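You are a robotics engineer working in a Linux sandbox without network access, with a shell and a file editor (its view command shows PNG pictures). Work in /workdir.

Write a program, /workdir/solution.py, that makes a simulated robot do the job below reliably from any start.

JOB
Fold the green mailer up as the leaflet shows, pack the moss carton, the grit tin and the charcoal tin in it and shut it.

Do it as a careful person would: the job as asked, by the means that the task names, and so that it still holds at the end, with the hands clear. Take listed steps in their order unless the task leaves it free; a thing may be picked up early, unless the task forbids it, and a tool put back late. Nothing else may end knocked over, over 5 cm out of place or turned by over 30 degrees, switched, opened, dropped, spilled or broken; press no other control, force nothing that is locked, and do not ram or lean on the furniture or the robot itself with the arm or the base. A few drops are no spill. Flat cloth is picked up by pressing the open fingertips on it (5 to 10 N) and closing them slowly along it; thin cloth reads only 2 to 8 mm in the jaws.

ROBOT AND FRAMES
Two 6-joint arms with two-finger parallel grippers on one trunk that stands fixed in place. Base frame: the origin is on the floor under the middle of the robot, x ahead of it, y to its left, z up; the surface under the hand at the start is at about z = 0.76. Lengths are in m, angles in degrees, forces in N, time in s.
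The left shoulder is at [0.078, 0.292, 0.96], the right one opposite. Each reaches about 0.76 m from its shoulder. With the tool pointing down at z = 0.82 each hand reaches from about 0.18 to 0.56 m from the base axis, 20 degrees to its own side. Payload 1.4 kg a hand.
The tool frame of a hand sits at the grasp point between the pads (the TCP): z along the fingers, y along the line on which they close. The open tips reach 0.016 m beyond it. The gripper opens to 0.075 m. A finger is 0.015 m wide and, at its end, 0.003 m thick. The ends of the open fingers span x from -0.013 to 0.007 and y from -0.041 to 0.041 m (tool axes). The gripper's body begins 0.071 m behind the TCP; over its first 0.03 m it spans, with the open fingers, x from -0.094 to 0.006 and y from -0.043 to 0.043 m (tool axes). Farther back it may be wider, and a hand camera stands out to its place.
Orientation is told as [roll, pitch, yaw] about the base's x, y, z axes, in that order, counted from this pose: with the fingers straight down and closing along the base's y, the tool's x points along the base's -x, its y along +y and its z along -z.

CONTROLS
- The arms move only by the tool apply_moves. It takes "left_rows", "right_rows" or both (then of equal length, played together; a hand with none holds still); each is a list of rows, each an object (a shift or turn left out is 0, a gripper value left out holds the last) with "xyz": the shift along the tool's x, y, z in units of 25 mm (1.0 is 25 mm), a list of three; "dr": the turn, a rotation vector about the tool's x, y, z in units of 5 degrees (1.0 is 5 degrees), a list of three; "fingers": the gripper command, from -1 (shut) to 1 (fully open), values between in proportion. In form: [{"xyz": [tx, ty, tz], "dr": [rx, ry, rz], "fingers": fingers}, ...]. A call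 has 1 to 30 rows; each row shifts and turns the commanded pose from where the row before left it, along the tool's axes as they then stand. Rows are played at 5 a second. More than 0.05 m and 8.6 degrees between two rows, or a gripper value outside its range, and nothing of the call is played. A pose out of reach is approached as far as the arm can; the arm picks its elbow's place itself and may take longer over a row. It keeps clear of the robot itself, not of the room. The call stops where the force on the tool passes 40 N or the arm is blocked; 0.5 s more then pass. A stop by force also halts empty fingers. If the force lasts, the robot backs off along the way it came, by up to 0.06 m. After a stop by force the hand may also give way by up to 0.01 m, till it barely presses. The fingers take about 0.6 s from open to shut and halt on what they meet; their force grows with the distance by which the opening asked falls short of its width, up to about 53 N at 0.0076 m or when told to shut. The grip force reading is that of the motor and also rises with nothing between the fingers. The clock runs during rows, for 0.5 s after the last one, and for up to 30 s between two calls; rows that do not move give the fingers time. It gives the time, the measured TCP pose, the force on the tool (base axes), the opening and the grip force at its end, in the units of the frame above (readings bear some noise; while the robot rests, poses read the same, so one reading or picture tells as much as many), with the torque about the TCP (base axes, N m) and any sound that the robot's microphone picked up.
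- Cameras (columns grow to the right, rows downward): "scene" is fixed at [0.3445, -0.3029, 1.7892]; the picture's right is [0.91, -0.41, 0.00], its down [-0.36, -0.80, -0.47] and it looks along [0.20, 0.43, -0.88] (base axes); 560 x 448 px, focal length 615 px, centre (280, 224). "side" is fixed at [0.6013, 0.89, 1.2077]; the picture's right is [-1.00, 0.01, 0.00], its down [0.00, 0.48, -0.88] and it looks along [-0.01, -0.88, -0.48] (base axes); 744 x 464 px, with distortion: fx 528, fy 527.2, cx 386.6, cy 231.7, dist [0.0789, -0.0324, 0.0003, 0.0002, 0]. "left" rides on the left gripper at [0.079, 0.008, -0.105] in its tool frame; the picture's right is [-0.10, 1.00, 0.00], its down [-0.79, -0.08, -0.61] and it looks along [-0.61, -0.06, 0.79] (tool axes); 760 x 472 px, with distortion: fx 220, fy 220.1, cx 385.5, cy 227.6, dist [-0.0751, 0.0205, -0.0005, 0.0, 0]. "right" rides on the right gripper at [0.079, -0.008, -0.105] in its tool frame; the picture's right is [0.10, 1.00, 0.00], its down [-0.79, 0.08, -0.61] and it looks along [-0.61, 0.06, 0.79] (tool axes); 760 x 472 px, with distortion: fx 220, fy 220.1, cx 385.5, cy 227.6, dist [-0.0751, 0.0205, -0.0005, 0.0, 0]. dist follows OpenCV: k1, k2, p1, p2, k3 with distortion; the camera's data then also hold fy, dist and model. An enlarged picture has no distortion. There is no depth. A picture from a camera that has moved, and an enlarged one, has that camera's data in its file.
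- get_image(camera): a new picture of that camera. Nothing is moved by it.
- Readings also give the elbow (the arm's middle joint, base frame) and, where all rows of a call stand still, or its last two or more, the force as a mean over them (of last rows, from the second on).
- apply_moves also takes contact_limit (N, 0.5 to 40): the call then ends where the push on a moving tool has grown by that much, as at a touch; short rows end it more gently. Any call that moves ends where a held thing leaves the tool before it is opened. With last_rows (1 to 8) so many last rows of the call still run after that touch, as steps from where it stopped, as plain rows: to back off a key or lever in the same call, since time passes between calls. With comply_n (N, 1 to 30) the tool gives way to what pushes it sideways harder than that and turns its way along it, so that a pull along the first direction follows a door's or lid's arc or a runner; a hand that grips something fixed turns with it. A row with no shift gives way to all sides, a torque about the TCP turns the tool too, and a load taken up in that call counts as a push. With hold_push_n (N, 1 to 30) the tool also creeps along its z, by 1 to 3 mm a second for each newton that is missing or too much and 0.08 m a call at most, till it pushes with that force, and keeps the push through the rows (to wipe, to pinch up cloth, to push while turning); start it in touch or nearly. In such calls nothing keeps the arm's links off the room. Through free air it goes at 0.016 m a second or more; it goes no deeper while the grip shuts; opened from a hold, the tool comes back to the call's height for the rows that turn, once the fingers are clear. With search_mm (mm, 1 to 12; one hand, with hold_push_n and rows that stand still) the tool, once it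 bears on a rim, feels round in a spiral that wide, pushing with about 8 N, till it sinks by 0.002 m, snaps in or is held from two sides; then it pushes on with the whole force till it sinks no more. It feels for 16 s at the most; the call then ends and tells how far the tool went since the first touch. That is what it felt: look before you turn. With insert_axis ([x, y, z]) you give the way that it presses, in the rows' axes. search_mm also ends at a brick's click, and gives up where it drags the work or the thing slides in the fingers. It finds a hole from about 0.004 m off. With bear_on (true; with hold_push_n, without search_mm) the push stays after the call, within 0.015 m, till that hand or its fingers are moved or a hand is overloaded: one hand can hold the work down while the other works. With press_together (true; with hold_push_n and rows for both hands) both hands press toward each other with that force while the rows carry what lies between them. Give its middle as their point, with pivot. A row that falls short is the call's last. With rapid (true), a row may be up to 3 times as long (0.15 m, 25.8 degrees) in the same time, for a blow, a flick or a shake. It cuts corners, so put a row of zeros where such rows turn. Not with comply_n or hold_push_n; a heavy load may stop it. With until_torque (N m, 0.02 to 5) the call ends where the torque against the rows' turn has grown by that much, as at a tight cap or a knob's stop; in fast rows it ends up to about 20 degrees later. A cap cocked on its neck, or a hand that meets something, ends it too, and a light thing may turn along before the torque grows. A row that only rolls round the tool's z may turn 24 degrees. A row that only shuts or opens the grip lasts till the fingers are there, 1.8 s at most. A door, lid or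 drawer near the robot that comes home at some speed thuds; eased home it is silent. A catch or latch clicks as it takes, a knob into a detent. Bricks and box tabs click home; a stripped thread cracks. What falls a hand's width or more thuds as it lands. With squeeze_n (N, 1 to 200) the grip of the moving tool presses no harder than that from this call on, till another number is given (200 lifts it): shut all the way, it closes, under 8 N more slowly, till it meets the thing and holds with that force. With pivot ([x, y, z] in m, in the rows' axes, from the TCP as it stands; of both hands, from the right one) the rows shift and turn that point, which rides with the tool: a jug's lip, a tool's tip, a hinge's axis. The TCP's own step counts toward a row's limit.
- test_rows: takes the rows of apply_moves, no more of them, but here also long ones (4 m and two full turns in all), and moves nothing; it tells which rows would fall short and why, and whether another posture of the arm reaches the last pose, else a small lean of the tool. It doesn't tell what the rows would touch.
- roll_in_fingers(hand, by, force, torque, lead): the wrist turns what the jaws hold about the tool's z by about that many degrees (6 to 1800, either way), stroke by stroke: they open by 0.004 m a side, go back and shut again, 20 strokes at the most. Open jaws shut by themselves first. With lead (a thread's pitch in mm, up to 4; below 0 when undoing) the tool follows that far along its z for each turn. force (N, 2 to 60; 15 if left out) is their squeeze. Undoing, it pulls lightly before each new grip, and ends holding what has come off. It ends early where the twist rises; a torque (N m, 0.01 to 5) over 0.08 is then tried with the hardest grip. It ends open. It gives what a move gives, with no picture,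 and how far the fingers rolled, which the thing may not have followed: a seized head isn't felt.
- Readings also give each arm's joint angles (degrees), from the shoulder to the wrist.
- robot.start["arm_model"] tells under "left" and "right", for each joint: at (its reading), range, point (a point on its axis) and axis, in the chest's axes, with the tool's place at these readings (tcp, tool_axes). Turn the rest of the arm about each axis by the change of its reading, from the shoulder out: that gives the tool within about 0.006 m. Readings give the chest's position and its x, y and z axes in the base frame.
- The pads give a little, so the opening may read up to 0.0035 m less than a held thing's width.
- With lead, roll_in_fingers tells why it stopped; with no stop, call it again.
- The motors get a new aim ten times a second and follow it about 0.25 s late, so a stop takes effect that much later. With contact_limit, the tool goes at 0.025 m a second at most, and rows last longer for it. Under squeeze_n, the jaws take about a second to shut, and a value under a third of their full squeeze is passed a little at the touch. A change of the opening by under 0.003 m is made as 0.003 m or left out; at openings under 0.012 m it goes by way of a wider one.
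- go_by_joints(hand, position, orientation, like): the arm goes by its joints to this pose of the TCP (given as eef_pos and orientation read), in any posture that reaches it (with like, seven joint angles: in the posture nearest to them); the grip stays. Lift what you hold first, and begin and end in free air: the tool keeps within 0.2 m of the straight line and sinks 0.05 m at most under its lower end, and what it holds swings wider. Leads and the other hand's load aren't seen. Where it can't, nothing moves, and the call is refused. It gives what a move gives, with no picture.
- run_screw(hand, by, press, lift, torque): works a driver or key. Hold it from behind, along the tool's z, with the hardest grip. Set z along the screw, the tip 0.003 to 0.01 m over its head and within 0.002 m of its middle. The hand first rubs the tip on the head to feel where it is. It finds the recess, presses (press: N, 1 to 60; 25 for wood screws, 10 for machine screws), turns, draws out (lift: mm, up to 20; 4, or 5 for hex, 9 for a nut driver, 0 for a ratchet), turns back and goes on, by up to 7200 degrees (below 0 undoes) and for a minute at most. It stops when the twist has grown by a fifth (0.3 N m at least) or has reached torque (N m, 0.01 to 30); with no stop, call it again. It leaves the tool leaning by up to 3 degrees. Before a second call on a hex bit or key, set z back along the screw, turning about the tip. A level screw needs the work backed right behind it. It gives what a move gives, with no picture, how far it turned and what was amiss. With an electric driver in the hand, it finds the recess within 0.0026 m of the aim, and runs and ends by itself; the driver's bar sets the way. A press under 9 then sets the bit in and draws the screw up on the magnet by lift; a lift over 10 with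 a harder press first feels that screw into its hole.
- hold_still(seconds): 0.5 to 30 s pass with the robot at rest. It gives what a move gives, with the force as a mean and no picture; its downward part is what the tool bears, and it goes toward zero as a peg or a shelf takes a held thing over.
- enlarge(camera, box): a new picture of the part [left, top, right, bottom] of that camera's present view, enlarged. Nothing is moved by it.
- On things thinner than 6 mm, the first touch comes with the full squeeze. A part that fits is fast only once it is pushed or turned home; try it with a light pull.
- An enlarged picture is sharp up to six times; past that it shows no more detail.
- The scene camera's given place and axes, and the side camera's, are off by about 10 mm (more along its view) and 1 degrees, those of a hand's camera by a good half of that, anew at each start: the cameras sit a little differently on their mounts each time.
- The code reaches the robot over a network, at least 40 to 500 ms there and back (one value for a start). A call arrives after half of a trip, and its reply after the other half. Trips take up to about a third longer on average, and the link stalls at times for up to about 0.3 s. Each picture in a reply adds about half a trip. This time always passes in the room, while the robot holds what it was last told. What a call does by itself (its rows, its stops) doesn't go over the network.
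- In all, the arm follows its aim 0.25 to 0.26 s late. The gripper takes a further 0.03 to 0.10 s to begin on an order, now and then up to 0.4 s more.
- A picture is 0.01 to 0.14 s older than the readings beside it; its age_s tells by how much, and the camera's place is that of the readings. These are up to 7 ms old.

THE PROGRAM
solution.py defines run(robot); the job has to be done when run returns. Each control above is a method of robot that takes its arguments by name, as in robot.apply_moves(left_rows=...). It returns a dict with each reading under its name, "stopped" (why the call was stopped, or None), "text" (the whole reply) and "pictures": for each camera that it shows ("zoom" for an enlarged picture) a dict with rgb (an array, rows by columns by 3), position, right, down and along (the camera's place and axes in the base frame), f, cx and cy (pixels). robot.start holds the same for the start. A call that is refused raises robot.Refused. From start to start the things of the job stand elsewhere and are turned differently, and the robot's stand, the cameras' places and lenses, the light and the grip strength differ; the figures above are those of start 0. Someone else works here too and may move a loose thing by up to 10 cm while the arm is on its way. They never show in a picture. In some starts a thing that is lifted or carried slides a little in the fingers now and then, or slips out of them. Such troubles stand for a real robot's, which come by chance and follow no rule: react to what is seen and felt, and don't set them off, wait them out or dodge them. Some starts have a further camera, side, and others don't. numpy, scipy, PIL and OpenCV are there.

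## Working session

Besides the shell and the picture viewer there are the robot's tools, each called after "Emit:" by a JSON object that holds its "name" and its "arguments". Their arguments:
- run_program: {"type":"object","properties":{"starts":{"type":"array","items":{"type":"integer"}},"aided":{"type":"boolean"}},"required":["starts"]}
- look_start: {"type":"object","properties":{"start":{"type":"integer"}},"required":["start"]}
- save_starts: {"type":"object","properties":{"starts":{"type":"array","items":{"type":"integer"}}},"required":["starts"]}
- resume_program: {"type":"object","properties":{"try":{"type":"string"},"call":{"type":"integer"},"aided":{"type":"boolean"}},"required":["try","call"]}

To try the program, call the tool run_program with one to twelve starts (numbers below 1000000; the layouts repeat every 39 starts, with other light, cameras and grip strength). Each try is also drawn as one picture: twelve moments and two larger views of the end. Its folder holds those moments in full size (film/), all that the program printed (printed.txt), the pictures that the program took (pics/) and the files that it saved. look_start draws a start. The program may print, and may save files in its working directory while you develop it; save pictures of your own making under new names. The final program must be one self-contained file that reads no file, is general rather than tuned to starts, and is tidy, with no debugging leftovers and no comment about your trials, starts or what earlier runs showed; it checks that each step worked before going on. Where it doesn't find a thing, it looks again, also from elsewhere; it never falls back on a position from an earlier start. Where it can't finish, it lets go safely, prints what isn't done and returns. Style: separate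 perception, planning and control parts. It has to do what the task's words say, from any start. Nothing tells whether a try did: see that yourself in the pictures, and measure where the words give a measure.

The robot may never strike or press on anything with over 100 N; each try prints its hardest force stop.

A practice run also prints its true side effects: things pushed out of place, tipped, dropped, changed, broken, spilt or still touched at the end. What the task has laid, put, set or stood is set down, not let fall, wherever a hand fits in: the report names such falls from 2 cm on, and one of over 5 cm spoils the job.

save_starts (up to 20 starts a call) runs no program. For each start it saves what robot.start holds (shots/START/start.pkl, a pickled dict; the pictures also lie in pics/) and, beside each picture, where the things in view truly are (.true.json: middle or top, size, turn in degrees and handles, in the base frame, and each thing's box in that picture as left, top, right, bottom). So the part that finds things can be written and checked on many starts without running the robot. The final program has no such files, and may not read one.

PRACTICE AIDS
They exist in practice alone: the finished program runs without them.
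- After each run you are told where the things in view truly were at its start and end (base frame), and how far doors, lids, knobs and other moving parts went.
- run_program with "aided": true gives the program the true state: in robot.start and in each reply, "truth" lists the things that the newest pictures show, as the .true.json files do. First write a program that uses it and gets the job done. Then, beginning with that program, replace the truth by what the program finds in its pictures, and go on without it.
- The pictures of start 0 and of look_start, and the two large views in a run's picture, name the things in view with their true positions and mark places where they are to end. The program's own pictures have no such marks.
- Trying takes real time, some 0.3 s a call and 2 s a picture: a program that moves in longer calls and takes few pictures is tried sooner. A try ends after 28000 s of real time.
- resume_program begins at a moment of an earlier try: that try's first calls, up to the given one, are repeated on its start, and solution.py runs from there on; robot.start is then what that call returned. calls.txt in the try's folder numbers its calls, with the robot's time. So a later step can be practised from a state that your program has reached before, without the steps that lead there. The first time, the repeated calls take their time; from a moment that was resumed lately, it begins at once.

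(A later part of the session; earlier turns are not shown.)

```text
truly, parts that move: green mailer front wall turns from 90 (shut) to 0 (open) degrees: 0 at the start, 0 to 141 on the way, 84.3 at the end; green mailer left front ear turns from 90 (shut) to 0 (open) degrees: -0 at the start, -9.4 to 157.4 on the way, 90.8 at the end; green mailer right front ear turns from 90 (shut) to 0 (open) degrees: -0 at the start, -9.4 to 161.9 on the way, 92.7 at the end; green mailer left outer wall turns from 90 (shut) to 0 (open) degrees: -0 at the start, -0 to 10 on the way, 0.6 at the end; green mailer right inner wall turns from 90 (shut) to 0 (open) degrees: 0 at the start, 0 to 112.2 on the way, 68.3 at the end; green mailer left wall top turns from 90 (shut) to 0 (open) degrees: 0 at the start, 0 to 1.7 on the way, 0.9 at the end; green mailer right wall top turns from 90 (shut) to 0 (open) degrees: 0 at the start, 0 to 72.5 on the way, 41.5 at the end; green mailer right outer wall turns from 90 (shut) to 0 (open) degrees: -0 at the start, -0.1 to 90.4 on the way, 53.2 at the end

start 7: the program ran to its end; ended at 768 s after 470 calls; force stops 0; side effects: none; picture: runs/065_start7/film.png
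truly, at the start (base frame, m): green mailer middle [0.433, 0.141, 0.721], turned -29.0 degrees; moss carton middle [0.467, -0.271, 0.736], turned -51.0 degrees; green mailer inside top [0.434, 0.144, 0.723], turned -29.0 degrees; grit tin middle [0.528, -0.216, 0.735], turned -43.0 degrees; charcoal tin middle [0.406, -0.325, 0.736], turned -44.0 degrees; green mailer front wall middle [0.389, 0.063, 0.721], turned to 0.0 degrees (shut 90.0, open 0.0); green mailer left front ear middle [0.289, 0.12, 0.721], turned to -0.0 degrees (shut 90.0, open 0.0); green mailer left outer wall middle [0.322, 0.202, 0.721], turned to -0.0 degrees (shut 90.0, open 0.0); green mailer left wall top middle [0.291, 0.219, 0.721], turned to -0.0 degrees (shut 90.0, open 0.0); green mailer right front ear middle [0.49, 0.008, 0.721], turned to -0.0 degrees (shut 90.0, open 0.0); green mailer left inner wall middle [0.26, 0.236, 0.721], turned to -0.0 degrees (shut 90.0, open 0.0); green mailer left back ear middle [0.375, 0.273, 0.721], turned to 0.0 degrees (shut 90.0, open 0.0); green mailer back wall middle [0.476, 0.219, 0.721], turned to -0.0 degrees (shut 90.0, open 0.0); green mailer right outer wall middle [0.543, 0.079, 0.721], turned to -0.0 degrees (shut 90.0, open 0.0); green mailer right wall top middle [0.574, 0.062, 0.721], turned to 0.0 degrees (shut 90.0, open 0.0); green mailer right back ear middle [0.576, 0.161, 0.721], turned to 0.0 degrees (shut 90.0, open 0.0)
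truly, at the end (base frame, m): green mailer middle [0.416, 0.017, 0.721], turned -76.0 degrees; moss carton middle [0.467, -0.271, 0.736], turned -51.0 degrees; green mailer inside top [0.42, 0.017, 0.723], turned -76.0 degrees; grit tin middle [0.528, -0.216, 0.735], turned -43.0 degrees; charcoal tin middle [0.406, -0.325, 0.736], turned -44.0 degrees; goods tray middle [0.467, -0.271, 0.725], turned -48.0 degrees; green mailer left lid wing middle [0.474, 0.14, 0.838], turned to 0.0 degrees (shut 90.0, open 0.0); green mailer left inner wall middle [0.37, 0.208, 0.723], turned to 0.8 degrees (shut 90.0, open 0.0); green mailer right wall top middle [0.448, -0.113, 0.776], turned to 40.8 degrees (shut 90.0, open 0.0); green mailer right inner wall middle [0.44, -0.084, 0.79], turned to 67.3 degrees (shut 90.0, open 0.0); green mailer left wall top middle [0.378, 0.174, 0.722], turned to 0.7 degrees (shut 90.0, open 0.0); green mailer right front ear middle [0.404, -0.078, 0.755], turned to 91.3 degrees (shut 90.0, open 0.0); green mailer right outer wall middle [0.443, -0.094, 0.747], turned to 51.7 degrees (shut 90.0, open 0.0); green mailer right lid wing middle [0.524, -0.066, 0.838], turned to -1.4 degrees (shut 90.0, open 0.0); green mailer left front ear middle [0.362, 0.096, 0.755], turned to 90.5 degrees (shut 90.0, open 0.0); green mailer left outer wall middle [0.387, 0.139, 0.722], turned to 0.3 degrees (shut 90.0, open 0.0)
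truly, parts that move: green mailer front wall turns from 90 (shut) to 0 (open) degrees: 0 at the start, 0 to 141.7 on the way, 84.7 at the end; green mailer left front ear turns from 90 (shut) to 0 (open) degrees: -0 at the start, -10.9 to 157 on the way, 90.5 at the end; green mailer left outer wall turns from 90 (shut) to 0 (open) degrees: -0 at the start, -0 to 9.5 on the way, 0.3 at the end; green mailer left wall top turns from 90 (shut) to 0 (open) degrees: -0 at the start, -0 to 1.9 on the way, 0.7 at the end; green mailer right front ear turns from 90 (shut) to 0 (open) degrees: -0 at the start, -10.9 to 158.9 on the way, 91.3 at the end; green mailer left inner wall turns from 90 (shut) to 0 (open) degrees: -0 at the start, -0 to 1 on the way, 0.8 at the end; green mailer left back ear turns from 90 (shut) to 0 (open) degrees: 0 at the start, -0.8 to 154 on the way, 89.3 at the end; green mailer back wall turns from 90 (shut) to 0 (open) degrees: -0 at the start, -1 to 92.4 on the way, 75.8 at the end

start 11: the program ran to its end; ended at 1036 s after 655 calls; force stops 0; side effects: none; picture: runs/065_start11/film.png
truly, at the start (base frame, m): green mailer middle [0.362, 0.157, 0.721], turned -102.0 degrees; moss carton middle [0.433, -0.202, 0.736], turned -33.0 degrees; green mailer inside top [0.366, 0.156, 0.723], turned -102.0 degrees; grit tin middle [0.474, -0.131, 0.735], turned -25.0 degrees; charcoal tin middle [0.392, -0.273, 0.736], turned -26.0 degrees; goods tray middle [0.433, -0.202, 0.725], turned -30.0 degrees; green mailer back wall middle [0.449, 0.139, 0.721], turned to -0.0 degrees (shut 90.0, open 0.0); green mailer front wall middle [0.275, 0.174, 0.721], turned to 0.0 degrees (shut 90.0, open 0.0); green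 mailer right outer wall middle [0.336, 0.033, 0.721], turned to -0.0 degrees (shut 90.0, open 0.0); green mailer left outer wall middle [0.387, 0.28, 0.721], turned to -0.0 degrees (shut 90.0, open 0.0); green mailer right inner wall middle [0.322, -0.037, 0.721], turned to 0.0 degrees (shut 90.0, open 0.0); green mailer right back ear middle [0.424, 0.026, 0.721], turned to 0.0 degrees (shut 90.0, open 0.0); green mailer left back ear middle [0.471, 0.252, 0.721], turned to 0.0 degrees (shut 90.0, open 0.0); green mailer right front ear middle [0.253, 0.062, 0.721], turned to -0.0 degrees (shut 90.0, open 0.0); green mailer left front ear middle [0.299, 0.287, 0.721], turned to -0.0 degrees (shut 90.0, open 0.0); green mailer right wall top middle [0.329, -0.002, 0.721], turned to 0.0 degrees (shut 90.0, open 0.0)
truly, at the end (base frame, m): green mailer middle [0.428, 0.072, 0.721], turned -89.0 degrees; moss carton middle [0.434, 0.016, 0.733], turned 6.0 degrees; green mailer inside top [0.432, 0.072, 0.723], turned -89.0 degrees; grit tin middle [0.429, 0.064, 0.732], turned 2.0 degrees; charcoal tin middle [0.427, 0.126, 0.733], turned 11.0 degrees; green mailer left lid wing middle [0.421, 0.154, 0.795], turned to 88.4 degrees (shut 90.0, open 0.0); green mailer left wall top middle [0.426, 0.162, 0.787], turned to 82.9 degrees (shut 90.0, open 0.0); green mailer left front ear middle [0.395, 0.161, 0.752], turned to 89.5 degrees (shut 90.0, open 0.0); goods tray middle [0.435, -0.202, 0.725], turned -31.0 degrees; green mailer left outer wall middle [0.425, 0.165, 0.754], turned to 89.6 degrees (shut 90.0, open 0.0); green mailer tuck flap middle [0.363, 0.07, 0.831], turned to 56.7 degrees (shut 90.0, open 0.0); green mailer left inner wall middle [0.426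, 0.158, 0.755], turned to 96.5 degrees (shut 90.0, open 0.0); green mailer left back ear middle [0.456, 0.162, 0.752], turned to 89.5 degrees (shut 90.0, open 0.0); green mailer lid middle [0.436, 0.072, 0.815], turned to 57.4 degrees (shut 90.0, open 0.0); green mailer front wall middle [0.372, 0.07, 0.754], turned to 90.9 degrees (shut 90.0, open 0.0); green mailer right wall top middle [0.43, -0.019, 0.787], turned to 88.4 degrees (shut 90.0, open 0.0)
truly, parts that move: green mailer back wall turns from 90 (shut) to 0 (open) degrees: -0 at the start, -1.9 to 91.2 on the way, 91.2 at the end; green mailer front wall turns from 90 (shut) to 0 (open) degrees: 0 at the start, 0 to 143.1 on the way, 90.9 at the end; green mailer right outer wall turns from 90 (shut) to 0 (open) degrees: -0 at the start, -0.1 to 90.4 on the way, 89.6 at the end; green mailer left outer wall turns from 90 (shut) to 0 (open) degrees: -0 at the start, -0 to 89.9 on the way, 89.6 at the end; green mailer right inner wall turns from 90 (shut) to 0 (open) degrees: 0 at the start, 0 to 110.3 on the way, 91 at the end; green mailer right back ear turns from 90 (shut) to 0 (open) degrees: 0 at the start, -3.1 to 158.1 on the way, 89.5 at the end; green mailer left back ear turns from 90 (shut) to 0 (open) degrees: 0 at the start, -0.2 to 146.2 on the way, 89.5 at the end; green mailer right front ear turns from 90 (shut) to 0 (open) degrees: -0 at the start, -14 to 153.7 on the way, 89.5 at the end

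start 15: the program ran to its end; ended at 1038 s after 653 calls; force stops 1, the hardest at 40 N; side effects: none; picture: runs/065_start15/film.png
truly, at the start (base frame, m): green mailer middle [0.3, 0.289, 0.721], turned -96.0 degrees; moss carton middle [0.314, -0.078, 0.736], turned -110.0 degrees; green mailer inside top [0.304, 0.289, 0.723], turned -96.0 degrees; grit tin middle [0.393, -0.101, 0.735], turned -102.0 degrees; charcoal tin middle [0.236, -0.054, 0.736], turned -103.0 degrees; plant guide card middle [0.174, -0.631, 0.829], turned -158.0 degrees; green mailer front wall middle [0.212, 0.299, 0.721], turned to 0.0 degrees (shut 90.0, open 0.0); green mailer back wall middle [0.389, 0.279, 0.721], turned to -0.0 degrees (shut 90.0, open 0.0); green mailer right outer wall middle [0.286, 0.164, 0.721], turned to -0.0 degrees (shut 90.0, open 0.0); green mailer right front ear middle [0.2, 0.184, 0.721], turned to -0.0 degrees (shut 90.0, open 0.0); green mailer right back ear middle [0.375, 0.165, 0.721], turned to 0.0 degrees (shut 90.0, open 0.0); green mailer right wall top middle [0.282, 0.128, 0.721], turned to 0.0 degrees (shut 90.0, open 0.0); green mailer left outer wall middle [0.314, 0.414, 0.721], turned to -0.0 degrees (shut 90.0, open 0.0); clip jar clip middle [0.279, -0.72, 0.882], turned to 150.0 degrees (shut 0.0, open 150.0); green mailer left front ear middle [0.225, 0.413, 0.721], turned to -0.0 degrees (shut 90.0, open 0.0); green mailer left back ear middle [0.4, 0.394, 0.721], turned to 0.0 degrees (shut 90.0, open 0.0)
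truly, at the end (base frame, m): green mailer middle [0.418, 0.105, 0.721], turned -83.0 degrees; moss carton middle [0.432, 0.051, 0.733], turned -168.0 degrees; green mailer inside top [0.422, 0.106, 0.723], turned -83.0 degrees; grit tin middle [0.42, 0.098, 0.732], turned -172.0 degrees; charcoal tin middle [0.419, 0.162, 0.733], turned -125.0 degrees; green mailer left lid wing middle [0.404, 0.187, 0.797], turned to 88.3 degrees (shut 90.0, open 0.0); green mailer left wall top middle [0.407, 0.195, 0.787], turned to 82.3 degrees (shut 90.0, open 0.0); green mailer tuck flap middle [0.355, 0.098, 0.841], turned to 47.3 degrees (shut 90.0, open 0.0); green mailer left front ear middle [0.377, 0.191, 0.752], turned to 89.5 degrees (shut 90.0, open 0.0); green mailer left outer wall middle [0.407, 0.198, 0.754], turned to 89.6 degrees (shut 90.0, open 0.0); green mailer left inner wall middle [0.408, 0.191, 0.755], turned to 97.0 degrees (shut 90.0, open 0.0); green mailer left back ear middle [0.438, 0.199, 0.752], turned to 89.5 degrees (shut 90.0, open 0.0); green mailer lid middle [0.428, 0.107, 0.817], turned to 55.0 degrees (shut 90.0, open 0.0); plant guide card middle [0.174, -0.631, 0.829], turned -158.0 degrees; green mailer front wall middle [0.363, 0.099, 0.754], turned to 90.8 degrees (shut 90.0, open 0.0); clip jar clip middle [0.279, -0.72, 0.882], turned to 150.0 degrees (shut 0.0, open 150.0)
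truly, parts that move: green mailer front wall turns from 90 (shut) to 0 (open) degrees: 0 at the start, 0 to 146.4 on the way, 90.8 at the end; green mailer back wall turns from 90 (shut) to 0 (open) degrees: -0 at the start, -2.3 to 91.2 on the way, 91.2 at the end; green mailer right outer wall turns from 90 (shut) to 0 (open) degrees: -0 at the start, -0.1 to 90.4 on the way, 89.6 at the end; green mailer right front ear turns from 90 (shut) to 0 (open) degrees: -0 at the start, -22.9 to 153.6 on the way, 89.5 at the end; green mailer right back ear turns from 90 (shut) to 0 (open) degrees: 0 at the start, -3 to 157.4 on the way, 89.5 at the end; green mailer right wall top turns from 90 (shut) to 0 (open) degrees: 0 at the start, 0 to 83.9 on the way, 81.7 at the end; green mailer left outer wall turns from 90 (shut) to 0 (open) degrees: -0 at the start, -0 to 90.2 on the way, 89.6 at the end; clip jar clip turns from 0 (shut) to 150 (open) degrees: 150 at the start, 150 to 150 on the way, 150 at the end

start 20: the program ran to its end; ended at 1006 s after 651 calls; force stops 1, the hardest at 40 N; side effects: none; picture: runs/065_start20/film.png
truly, at the start (base frame, m): green mailer middle [0.402, 0.104, 0.721], turned -87.0 degrees; moss carton middle [0.341, -0.272, 0.736], turned 6.0 degrees; green mailer inside top [0.406, 0.104, 0.723], turned -87.0 degrees; grit tin middle [0.328, -0.191, 0.735], turned 14.0 degrees; charcoal tin middle [0.353, -0.353, 0.736], turned 13.0 degrees; green mailer front wall middle [0.314, 0.099, 0.721], turned to 0.0 degrees (shut 90.0, open 0.0); green mailer right front ear middle [0.321, -0.016, 0.721], turned to -0.0 degrees (shut 90.0, open 0.0); green mailer right outer wall middle [0.409, -0.022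, 0.721], turned to -0.0 degrees (shut 90.0, open 0.0); goods tray middle [0.341, -0.272, 0.725], turned 9.0 degrees; green mailer left front ear middle [0.308, 0.214, 0.721], turned to -0.0 degrees (shut 90.0, open 0.0); green mailer right wall top middle [0.411, -0.058, 0.721], turned to 0.0 degrees (shut 90.0, open 0.0); green mailer right inner wall middle [0.413, -0.093, 0.721], turned to 0.0 degrees (shut 90.0, open 0.0); green mailer left outer wall middle [0.395, 0.23, 0.721], turned to -0.0 degrees (shut 90.0, open 0.0); green mailer back wall middle [0.491, 0.109, 0.721], turned to -0.0 degrees (shut 90.0, open 0.0); green mailer right back ear middle [0.496, -0.006, 0.721], turned to 0.0 degrees (shut 90.0, open 0.0); green mailer left wall top middle [0.393, 0.266, 0.721], turned to 0.0 degrees (shut 90.0, open 0.0)
truly, at the end (base frame, m): green mailer middle [0.417, -0.004, 0.721], turned -90.0 degrees; moss carton middle [0.423, -0.059, 0.733], turned 6.0 degrees; green mailer inside top [0.421, -0.004, 0.723], turned -90.0 degrees; grit tin middle [0.421, -0.007, 0.732], turned 1.0 degrees; charcoal tin middle [0.424, 0.05, 0.733], turned 134.0 degrees; goods tray middle [0.329, -0.31, 0.725], turned 9.0 degrees; green mailer right wall top middle [0.416, -0.095, 0.787], turned to 82.4 degrees (shut 90.0, open 0.0); green mailer right front ear middle [0.384, -0.094, 0.753], turned to 89.5 degrees (shut 90.0, open 0.0); green mailer right outer wall middle [0.416, -0.098, 0.754], turned to 89.6 degrees (shut 90.0, open 0.0); green mailer right lid wing middle [0.417, -0.087, 0.76], turned to 89.1 degrees (shut 90.0, open 0.0); green mailer right inner wall middle [0.416, -0.091, 0.755], turned to 96.9 degrees (shut 90.0, open 0.0); green mailer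 right back ear middle [0.447, -0.095, 0.752], turned to 89.5 degrees (shut 90.0, open 0.0); green mailer left wall top middle [0.418, 0.086, 0.787], turned to 86.0 degrees (shut 90.0, open 0.0); green mailer left front ear middle [0.386, 0.086, 0.753], turned to 89.5 degrees (shut 90.0, open 0.0); green mailer left outer wall middle [0.418, 0.089, 0.754], turned to 89.6 degrees (shut 90.0, open 0.0); green mailer left lid wing middle [0.419, 0.078, 0.76], turned to 89.1 degrees (shut 90.0, open 0.0)
truly, parts that move: green mailer front wall turns from 90 (shut) to 0 (open) degrees: 0 at the start, 0 to 148.4 on the way, 89.2 at the end; green mailer right front ear turns from 90 (shut) to 0 (open) degrees: -0 at the start, -27.8 to 156.3 on the way, 89.5 at the end; green mailer right outer wall turns from 90 (shut) to 0 (open) degrees: -0 at the start, -0.1 to 90.4 on the way, 89.6 at the end; green mailer left front ear turns from 90 (shut) to 0 (open) degrees: -0 at the start, -27.8 to 159.4 on the way, 89.5 at the end; green mailer right wall top turns from 90 (shut) to 0 (open) degrees: 0 at the start, -0.1 to 97.9 on the way, 82.4 at the end; green mailer right inner wall turns from 90 (shut) to 0 (open) degrees: 0 at the start, 0 to 108.8 on the way, 96.9 at the end; green mailer left outer wall turns from 90 (shut) to 0 (open) degrees: -0 at the start, -0.1 to 90 on the way, 89.6 at the end; green mailer back wall turns from 90 (shut) to 0 (open) degrees: -0 at the start, -0.2 to 91.2 on the way, 91.2 at the end

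start 6: the program ran to its end; ended at 903 s after 517 calls; force stops 0; side effects: none; picture: runs/065_start6/film.png
truly, at the start (base frame, m): green mailer middle [0.337, 0.257, 0.721], turned -63.0 degrees; moss carton middle [0.357, -0.161, 0.736], turned -14.0 degrees; green mailer inside top [0.34, 0.259, 0.723], turned -63.0 degrees; grit tin middle [0.373, -0.081, 0.735], turned -6.0 degrees; charcoal tin middle [0.341, -0.241, 0.736], turned -7.0 degrees; green mailer front wall middle [0.258, 0.218, 0.721], turned to 0.0 degrees (shut 90.0, open 0.0); goods tray middle [0.357, -0.161, 0.725], turned -11.0 degrees; green mailer right front ear middle [0.31, 0.115, 0.721], turned to -0.0 degrees (shut 90.0, open 0.0); green mailer right outer wall middle [0.393, 0.145, 0.721], turned to -0.0 degrees (shut 90.0, open 0.0); green mailer left front ear middle [0.207, 0.321, 0.721], turned to -0.0 degrees (shut 90.0, open 0.0); green mailer right wall top middle [0.409, 0.113, 0.721], turned to 0.0 degrees (shut 90.0, open 0.0); green mailer back wall middle [0.417, 0.297, 0.721], turned to -0.0 degrees (shut 90.0, open 0.0); green mailer left outer wall middle [0.28, 0.37, 0.721], turned to -0.0 degrees (shut 90.0, open 0.0); green mailer right inner wall middle [0.425, 0.081, 0.721], turned to 0.0 degrees (shut 90.0, open 0.0); green mailer right back ear middle [0.467, 0.194, 0.721], turned to 0.0 degrees (shut 90.0, open 0.0); green mailer left wall top middle [0.264, 0.402, 0.721], turned to 0.0 degrees (shut 90.0, open 0.0)
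truly, at the end (base frame, m): green mailer middle [0.394, 0.103, 0.721], turned -104.0 degrees; moss carton middle [0.386, 0.051, 0.733], turned -7.0 degrees; green mailer inside top [0.398, 0.102, 0.723], turned -104.0 degrees; grit tin middle [0.393, 0.101, 0.732], turned -14.0 degrees; charcoal tin middle [0.413, 0.155, 0.733], turned 85.0 degrees; green mailer left lid wing middle [0.478, 0.191, 0.842], turned to -1.2 degrees (shut 90.0, open 0.0); green mailer left wall top middle [0.416, 0.19, 0.787], turned to 82.5 degrees (shut 90.0, open 0.0); green mailer tuck flap middle [0.432, 0.093, 0.915], turned to 51.8 degrees (shut 90.0, open 0.0); green mailer left front ear middle [0.386, 0.198, 0.753], turned to 89.5 degrees (shut 90.0, open 0.0); green mailer left outer wall middle [0.417, 0.193, 0.754], turned to 89.6 degrees (shut 90.0, open 0.0); green mailer left inner wall middle [0.415, 0.186, 0.755], turned to 96.8 degrees (shut 90.0, open 0.0); green mailer left back ear middle [0.447, 0.182, 0.753], turned to 89.5 degrees (shut 90.0, open 0.0); goods tray middle [0.357, -0.161, 0.725], turned -11.0 degrees; green mailer lid middle [0.451, 0.088, 0.841], turned to -2.2 degrees (shut 90.0, open 0.0); green mailer front wall middle [0.339, 0.116, 0.754], turned to 89.9 degrees (shut 90.0, open 0.0); plant guide card middle [0.174, -0.681, 0.829], turned -158.0 degrees
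truly, parts that move: green mailer front wall turns from 90 (shut) to 0 (open) degrees: 0 at the start, 0 to 144.8 on the way, 89.9 at the end; green mailer right front ear turns from 90 (shut) to 0 (open) degrees: -0 at the start, -18.7 to 151.5 on the way, 89.5 at the end; green mailer right outer wall turns from 90 (shut) to 0 (open) degrees: -0 at the start, -0.1 to 90.4 on the way, 89.6 at the end; green mailer left front ear turns from 90 (shut) to 0 (open) degrees: -0 at the start, -18.7 to 157.1 on the way, 89.5 at the end; green mailer right wall top turns from 90 (shut) to 0 (open) degrees: 0 at the start, 0 to 90.1 on the way, 88.3 at the end; green mailer back wall turns from 90 (shut) to 0 (open) degrees: -0 at the start, -1.2 to 91.2 on the way, 89.9 at the end; green mailer left outer wall turns from 90 (shut) to 0 (open) degrees: -0 at the start, -0 to 90 on the way, 89.6 at the end; green mailer right inner wall turns from 90 (shut) to 0 (open) degrees: 0 at the start, 0 to 109.6 on the way, 91 at the end

start 12: the program ran to its end; ended at 812 s after 432 calls; force stops 0; side effects: refill right side is still touched; refill right inner is still touched; picture: runs/065_start12/film.png
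truly, at the start (base frame, m): green mailer middle [0.431, 0.264, 0.721], turned -76.0 degrees; moss carton middle [0.412, -0.195, 0.736], turned -76.0 degrees; green mailer inside top [0.435, 0.265, 0.723], turned -76.0 degrees; grit tin middle [0.49, -0.171, 0.735], turned -68.0 degrees; charcoal tin middle [0.334, -0.22, 0.736], turned -69.0 degrees; green mailer right front ear middle [0.374, 0.131, 0.721], turned to -0.0 degrees (shut 90.0, open 0.0); goods tray middle [0.412, -0.195, 0.725], turned -73.0 degrees; green mailer front wall middle [0.345, 0.242, 0.721], turned to 0.0 degrees (shut 90.0, open 0.0); green mailer right outer wall middle [0.462, 0.141, 0.721], turned to -0.0 degrees (shut 90.0, open 0.0); green mailer right wall top middle [0.471, 0.107, 0.721], turned to 0.0 degrees (shut 90.0, open 0.0); green mailer right inner wall middle [0.479, 0.072, 0.721], turned to 0.0 degrees (shut 90.0, open 0.0); green mailer right back ear middle [0.544, 0.173, 0.721], turned to 0.0 degrees (shut 90.0, open 0.0); green mailer back wall middle [0.518, 0.285, 0.721], turned to -0.0 degrees (shut 90.0, open 0.0); green mailer left front ear middle [0.319, 0.354, 0.721], turned to -0.0 degrees (shut 90.0, open 0.0); green mailer left outer wall middle [0.401, 0.386, 0.721], turned to -0.0 degrees (shut 90.0, open 0.0); green mailer left wall top middle [0.392, 0.421, 0.721], turned to 0.0 degrees (shut 90.0, open 0.0)
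truly, at the end (base frame, m): green mailer middle [0.31, -0.227, 1.007], turned -89.0 degrees; moss carton middle [0.412, -0.195, 0.736], turned -76.0 degrees; green mailer inside top [0.314, -0.227, 1.005], turned -89.0 degrees; grit tin middle [0.49, -0.171, 0.735], turned -68.0 degrees; charcoal tin middle [0.334, -0.22, 0.736], turned -69.0 degrees; green mailer right outer wall middle [0.333, -0.318, 1.039], turned to 90.0 degrees (shut 90.0, open 0.0); green mailer right inner wall middle [0.335, -0.31, 1.04], turned to 112.2 degrees (shut 90.0, open 0.0); green mailer right back ear middle [0.357, -0.316, 1.016], turned to 89.6 degrees (shut 90.0, open 0.0); green mailer right wall top middle [0.356, -0.312, 1.063], turned to 66.3 degrees (shut 90.0, open 0.0); green mailer right front ear middle [0.309, -0.313, 1.062], turned to 89.6 degrees (shut 90.0, open 0.0); green mailer back wall middle [0.375, -0.228, 0.99], turned to 86.4 degrees (shut 90.0, open 0.0); green mailer right lid wing middle [0.441, -0.328, 1.058], turned to -1.1 degrees (shut 90.0, open 0.0); green mailer front wall middle [0.289, -0.222, 1.071], turned to 85.9 degrees (shut 90.0, open 0.0); green mailer lid middle [0.439, -0.222, 1.049], turned to -1.0 degrees (shut 90.0, open 0.0); green mailer left back ear middle [0.356, -0.137, 1.0], turned to 89.0 degrees (shut 90.0, open 0.0); green mailer left front ear middle [0.307, -0.133, 1.046], turned to 89.6 degrees (shut 90.0, open 0.0)
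truly, parts that move: green mailer right front ear turns from 90 (shut) to 0 (open) degrees: -0 at the start, -17.4 to 154.6 on the way, 89.6 at the end; green mailer front wall turns from 90 (shut) to 0 (open) degrees: 0 at the start, 0 to 144.2 on the way, 85.9 at the end; green mailer right outer wall turns from 90 (shut) to 0 (open) degrees: -0 at the start, -0.1 to 90.4 on the way, 90 at the end; green mailer right wall top turns from 90 (shut) to 0 (open) degrees: 0 at the start, 0 to 70.2 on the way, 66.3 at the end; green mailer right inner wall turns from 90 (shut) to 0 (open) degrees: 0 at the start, 0 to 112.2 on the way, 112.2 at the end; green mailer right back ear turns from 90 (shut) to 0 (open) degrees: 0 at the start, -0.8 to 143.7 on the way, 89.6 at the end; green mailer back wall turns from 90 (shut) to 0 (open) degrees: -0 at the start, -1.7 to 91.3 on the way, 86.4 at the end; green mailer left front ear turns from 90 (shut) to 0 (open) degrees: -0 at the start, -17.4 to 155.4 on the way, 89.6 at the end

start 19: the program ran to its end; ended at 670 s after 434 calls; force stops 0; side effects: none; picture: runs/065_start19/film.png
truly, at the start (base frame, m): green mailer middle [0.347, 0.003, 0.721], turned -59.0 degrees; moss carton middle [0.398, -0.287, 0.736], turned -82.0 degrees; green mailer inside top [0.35, 0.005, 0.723], turned -59.0 degrees; grit tin middle [0.479, -0.272, 0.735], turned -74.0 degrees; charcoal tin middle [0.318, -0.303, 0.736], turned -75.0 degrees; green mailer front wall middle [0.27, -0.042, 0.721], turned to 0.0 degrees (shut 90.0, open 0.0); green mailer left front ear middle [0.213, 0.058, 0.721], turned to -0.0 degrees (shut 90.0, open 0.0); green mailer left outer wall middle [0.283, 0.112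, 0.721], turned to -0.0 degrees (shut 90.0, open 0.0); green mailer left wall top middle [0.265, 0.143, 0.721], turned to -0.0 degrees (shut 90.0, open 0.0); goods tray middle [0.398, -0.287, 0.725], turned -79.0 degrees; green mailer left inner wall middle [0.247, 0.173, 0.721], turned to 0.0 degrees (shut 90.0, open 0.0); green mailer back wall middle [0.424, 0.049, 0.721], turned to -0.0 degrees (shut 90.0, open 0.0); green mailer left back ear middle [0.364, 0.147, 0.721], turned to 0.0 degrees (shut 90.0, open 0.0); green mailer right front ear middle [0.33, -0.14, 0.721], turned to -0.0 degrees (shut 90.0, open 0.0); green mailer right outer wall middle [0.411, -0.105, 0.721], turned to -0.0 degrees (shut 90.0, open 0.0); green mailer right inner wall middle [0.447, -0.167, 0.721], turned to 0.0 degrees (shut 90.0, open 0.0)
truly, at the end (base frame, m): green mailer middle [0.426, 0.086, 0.721], turned -72.0 degrees; moss carton middle [0.398, -0.287, 0.736], turned -82.0 degrees; green mailer inside top [0.43, 0.087, 0.723], turned -72.0 degrees; grit tin middle [0.479, -0.272, 0.735], turned -74.0 degrees; charcoal tin middle [0.318, -0.303, 0.736], turned -75.0 degrees; green mailer left lid wing middle [0.473, 0.212, 0.839], turned to 0.1 degrees (shut 90.0, open 0.0); goods tray middle [0.398, -0.287, 0.725], turned -79.0 degrees; green mailer left inner wall middle [0.366, 0.274, 0.723], turned to 0.3 degrees (shut 90.0, open 0.0); green mailer left wall top middle [0.377, 0.24, 0.722], turned to 0.9 degrees (shut 90.0, open 0.0); green mailer left front ear middle [0.365, 0.162, 0.755], turned to 88.6 degrees (shut 90.0, open 0.0); green mailer left back ear middle [0.435, 0.186, 0.757], turned to 83.7 degrees (shut 90.0, open 0.0); green mailer tuck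 flap middle [0.521, 0.116, 0.921], turned to 0.6 degrees (shut 90.0, open 0.0); green mailer left outer wall middle [0.388, 0.206, 0.722], turned to 0.3 degrees (shut 90.0, open 0.0); green mailer lid middle [0.505, 0.111, 0.839], turned to 1.1 degrees (shut 90.0, open 0.0); green mailer front wall middle [0.369, 0.068, 0.754], turned to 84.2 degrees (shut 90.0, open 0.0); green mailer right wall top middle [0.466, -0.041, 0.776], turned to 41.1 degrees (shut 90.0, open 0.0)
truly, parts that move: green mailer front wall turns from 90 (shut) to 0 (open) degrees: 0 at the start, 0 to 141.1 on the way, 84.2 at the end; green mailer left front ear turns from 90 (shut) to 0 (open) degrees: -0 at the start, -9.6 to 155.6 on the way, 88.6 at the end; green mailer left outer wall turns from 90 (shut) to 0 (open) degrees: -0 at the start, -0 to 10.6 on the way, 0.3 at the end; green mailer left wall top turns from 90 (shut) to 0 (open) degrees: -0 at the start, -0.1 to 1.3 on the way, 0.9 at the end; green mailer left inner wall turns from 90 (shut) to 0 (open) degrees: 0 at the start, -0.1 to 0.4 on the way, 0.3 at the end; green mailer back wall turns from 90 (shut) to 0 (open) degrees: -0 at the start, -0.2 to 92.4 on the way, 77 at the end; green mailer left back ear turns from 90 (shut) to 0 (open) degrees: 0 at the start, -0.1 to 146.4 on the way, 83.7 at the end; green mailer right front ear turns from 90 (shut) to 0 (open) degrees: -0 at the start, -9.6 to 156.5 on the way, 91 at the end
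```

```bash
cd /workdir; ls; cat sm; cat lg; ./sm 065
```

```text
__pycache__
a.png
a_.py
b.png
dev.py
ed.py
f1.txt
f2.txt
fake.py
fall
fall.txt
layouts.pkl
lg
lk.py
load.py
mk
mont.py
o1.txt
o2.txt
o3.txt
o4.txt
old
old2
ov.py
pics
pr
rt.py
runs
shots
sm
solution.py
src
src_059
src_064
start0
t1.py
t2.py
t4.py
t5.py
tg.py
v
vw.py
#!/bin/bash
# ./sm RUNPREFIX : steps and failures of each start on one line each
for d in runs/$1*/; do echo "--- $d"; grep "==\|FAILED\|GAVE\|OVER\|DONE\|STOP" $d/log.txt | python3 -c "
import sys,re
o=[]
for l in sys.stdin:
    if l.startswith('=='):
        m=re.match(r'== (.*) (\d+) (\d+)s',l); o.append(''.join(w[0] for w in m[1].split() if w!='the')[:4]+m[2])
    elif 'STOP' in l: o.append('[STOP %s]'%' '.join(l.split()[1:2]+l.split()[6:14]))
    else: o.append('['+re.sub(r'the |\'|Trouble','',l.strip())[:130]+']')
print(' '.join(o))"; done
#!/bin/bash
# ./lg RUN FROM_CALL TO_CALL
python3 - "$@" <<'P'
import sys,glob,re
f=glob.glob(f'/workdir/runs/{sys.argv[1]}/log.txt')[0]; a,b=int(sys.argv[2]),int(sys.argv[3]); n=0; last=''
for l in open(f):
    if 'TXT' in l or 'KEY' in l or 'VAR' in l: continue
    m=re.match(r'\s*(?:STOP |FAILED |RECOVER )?(\d+) ',l+' ') or re.search(r'^== .* (\d+) \d+s',l)
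    if m: n=int(m.group(1))
    if not a<=n<=b: continue
    l=re.sub(r'\(the readings are from after.*?now the mea\w*| real \d+|stopped in |the force on the tool passed its limit|, *-?0\.0(?=,)','',l.strip()); l=re.sub(r' +',' ',l).replace('[ ','[').replace('. ]',']').replace(' ]',']')
    l=re.sub(r'(err|P) \[([^\]]*)\]',lambda m:m.group(1)[0]+'['+' '.join('%.0f'%float(x) if m.group(1)=='err' or abs(float(x))>5 else '%.1f'%float(x) for x in m.group(2).split())+']',l).replace('-0 ','0 ').replace('-0]','0]')
    l=re.sub(r" B \[[^]]*\]","",l)
    if l.startswith('FAILED'): l=re.sub(r"Bump\(.*? \[","Bump [",l)
    if 'LOOK' in l:
        k=re.sub(r'.*mv[01] ','',l) if re.search(r'mv[01]\b',l) else l
        if k==last or re.search(r'mv0$',l): continue
        last=k
    print(l[:170])
P
--- runs/065_start0/
fmag0 rfw38 [STOP 43 (left hand): the force on the tool passed] [FAILED 43 Bump(stopped in row 14 (left hand): force on tool passed its limit at 40 N (readings are from after stop); commanded pos] [RECOVER 43] rfw54 smwb106 ll127 ll154 [FAILED 161 NoWay(no hand gets at place) [lift_back, options, ranked]] [RECOVER 161] smwb169 ll183 [FAILED 187 NoWay(no hand gets at place) [lift_back, options, ranked]] [RECOVER 187] smwb195 ll208 rbw235 sfwu254 tlbe261 tlfe286 trbe294 trfe323 rrsw332 lriw344 [STOP 369 (right hand): the arm was blocked; the commanded] [FAILED 370 Bump(stopped in row 21 (right hand): arm was blocked; commanded pose is now measured one) [roll_over, latch, follow, fo] [RECOVER 370] [OVER 388 696s real 2440]
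--- runs/065_start1/
fmag0 rfw38 smwb101 ll122 rbw149 sfwu168 tlbe175 tlfe201 trbe209 trfe237 rrsw245 lriw257 [STOP 286 (right hand): the held thing left the tool;] [FAILED 318 (tabs have not clicked into their slots) [roll_over]] [RECOVER 318] lriw331 [FAILED 356 (tabs have not clicked into their slots) [roll_over]] [RECOVER 356] lriw367 [FAILED 392 (tabs have not clicked into their slots) [roll_over]] [RECOVER 392] lriw404 [FAILED 429 (tabs have not clicked into their slots) [roll_over]] [RECOVER 429] [OVER 441 718s real 2794]
--- runs/065_start11/
fmag0 rfw39 smwb93 ll114 rbw141 sfwu159 tlbe166 tlfe191 trbe199 trfe226 rrsw233 lriw245 [STOP 270 (right hand): the arm was blocked; the commanded] [FAILED 271 Bump(stopped in row 17 (right hand): arm was blocked; commanded pose is now measured one) [roll_over, latch, follow, fo] [RECOVER 271] lriw285 rlsw324 lliw345 fg372 pmc374 pgt393 pct412 btf431 brw456 blw466 blw496 blw507 sl517 sl563 sl595 sl625 [OVER 655 1035s real 3855]
--- runs/065_start12/
fmag0 rfw39 smwb104 ll125 ll152 ll182 rbw212 sfwu230 tlbe238 tlfe265 trbe273 trfe299 rrsw307 lriw319 [STOP 346 (right hand): the arm was blocked; the commanded] [FAILED 347 Bump(stopped in row 8 (right hand): arm was blocked; commanded pose is now measured one) [roll_over, latch, follow, fol] [RECOVER 347] [STOP 353 (right hand): the held thing left the tool;] smwb366 [FAILED 374 (mailer is not seen as it should be) [set_out, release, look, look]] [RECOVER 374] smwb388 [FAILED 396 (mailer is not seen as it should be) [set_out, release, look, look]] [RECOVER 396] smwb410 [FAILED 418 (mailer is not seen as it should be) [set_out, release, look, look]] [RECOVER 418] [OVER 432 812s real 2988]
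--- runs/065_start15/
fmag0 rfw38 [STOP 60 (left hand): the force on the tool passed] [FAILED 60 Bump(stopped in row 2 (left hand): force on tool passed its limit at 40 N (readings are from after stop); commanded pose] [RECOVER 60] rfw71 smwb110 ll131 rbw158 sfwu176 tlbe183 tlfe208 trbe216 trfe245 rrsw252 lriw264 rlsw304 lliw326 fg353 pmc355 pgt374 pct393 [FAILED 395 Moved(charcoal tin has been moved) [pack, pick_up]] [RECOVER 395] fg404 pct406 btf425 brw450 blw460 [STOP 476 (right hand): the arm was blocked; the commanded] [FAILED 476 Bump(stopped in row 15 (right hand): arm was blocked; commanded pose is now measured one) [curl_wing, hold_rim, bear_do] [RECOVER 476] blw489 sl510 sl556 sl589 sl621 [OVER 653 1037s real 3570]
--- runs/065_start19/
fmag0 rfw38 smwb98 ll118 rbw145 sfwu164 tlbe171 tlfe196 trbe203 trfe231 rrsw239 lriw251 [STOP 288 (right hand): the held thing left the tool;] [STOP 297 (right hand): the held thing left the tool;] [FAILED 313 (tabs have not clicked into their slots) [roll_over]] [RECOVER 313] lriw326 [FAILED 351 (tabs have not clicked into their slots) [roll_over]] [RECOVER 351] lriw362 [FAILED 387 (tabs have not clicked into their slots) [roll_over]] [RECOVER 387] lriw398 [FAILED 423 (tabs have not clicked into their slots) [roll_over]] [RECOVER 423] [OVER 434 670s real 2544]
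--- runs/065_start20/
fmag0 rfw38 [STOP 45 (left hand): the force on the tool passed] [FAILED 45 Bump(stopped in row 15 (left hand): force on tool passed its limit at 40 N (readings are from after stop); commanded pos] [RECOVER 45] rfw56 rfw78 smwb109 ll128 rbw155 sfwu173 tlbe181 tlfe206 trbe215 trfe242 rrsw249 lriw261 smwb301 rlsw315 lliw340 fg369 pmc371 pmc387 pgt406 pgt422 pct441 btf460 brw485 blw495 blw525 blw536 sl546 [STOP 587 (right hand): the held thing left the tool;] smwb595 sl609 [DONE 651 1006s real 3750]
--- runs/065_start4/
fmag0 rfw38 smwb77 ll98 rbw125 sfwu144 tlbe151 tlfe178 trbe185 trfe211 rrsw220 lriw232 [STOP 277 (right hand): the held thing left the tool;] [STOP 286 (right hand): the held thing left the tool;] [FAILED 294 (tabs have not clicked into their slots) [roll_over]] [RECOVER 294] lriw307 [FAILED 332 (tabs have not clicked into their slots) [roll_over]] [RECOVER 332] lriw343 [FAILED 368 (tabs have not clicked into their slots) [roll_over]] [RECOVER 368] lriw379 [FAILED 404 (tabs have not clicked into their slots) [roll_over]] [RECOVER 404] [OVER 415 890s real 3156]
--- runs/065_start6/
fmag0 rfw38 smwb101 [FAILED 102 Bump(a pose was out of reach) [set_out, release, park, go, travel, play]] [RECOVER 102] smwb113 ll127 rbw155 sfwu173 tlbe180 tlfe207 trbe215 trfe244 rrsw251 lriw263 [FAILED 263 NoWay(no hand gets at place) [roll_over, options, ranked]] [RECOVER 263] smwb275 lriw289 rlsw348 lliw370 fg400 pmc402 pgt422 pct442 btf462 brw487 blw497 [FAILED 498 Bump(a pose was out of reach) [curl_wing, hold_rim, release, park, go, travel, play]] [RECOVER 498] blw509 [FAILED 509 NoWay(no hand gets at place) [curl_wing, hold_rim, wing_options, finger_options, ranked]] [RECOVER 509] [OVER 517 900s real 3181]
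--- runs/065_start7/
fmag0 rfw38 rfw100 smwb131 ll152 rbw179 sfwu197 tlbe204 tlfe230 trbe238 trfe265 rrsw272 lriw284 [STOP 329 (right hand): the held thing left the tool;] [STOP 338 (right hand): the held thing left the tool;] [FAILED 346 (tabs have not clicked into their slots) [roll_over]] [RECOVER 346] lriw359 [FAILED 384 (tabs have not clicked into their slots) [roll_over]] [RECOVER 384] smwb395 lriw409 [FAILED 438 (tabs have not clicked into their slots) [roll_over]] [RECOVER 438] trbe449 [FAILED 460 NoWay(no hand gets at place) [turn_ear, first_of]] [RECOVER 460] [OVER 470 767s real 2749]
```

```bash
cd /workdir; wc -l src/*.py
```

```text
   355 src/a_geo.py
   317 src/b_per.py
   199 src/b_per2.py
   124 src/b_per3.py
   749 src/c_plan.py
   199 src/d_ctl.py
   277 src/d_work.py
   485 src/e_job.py
  2705 total
```

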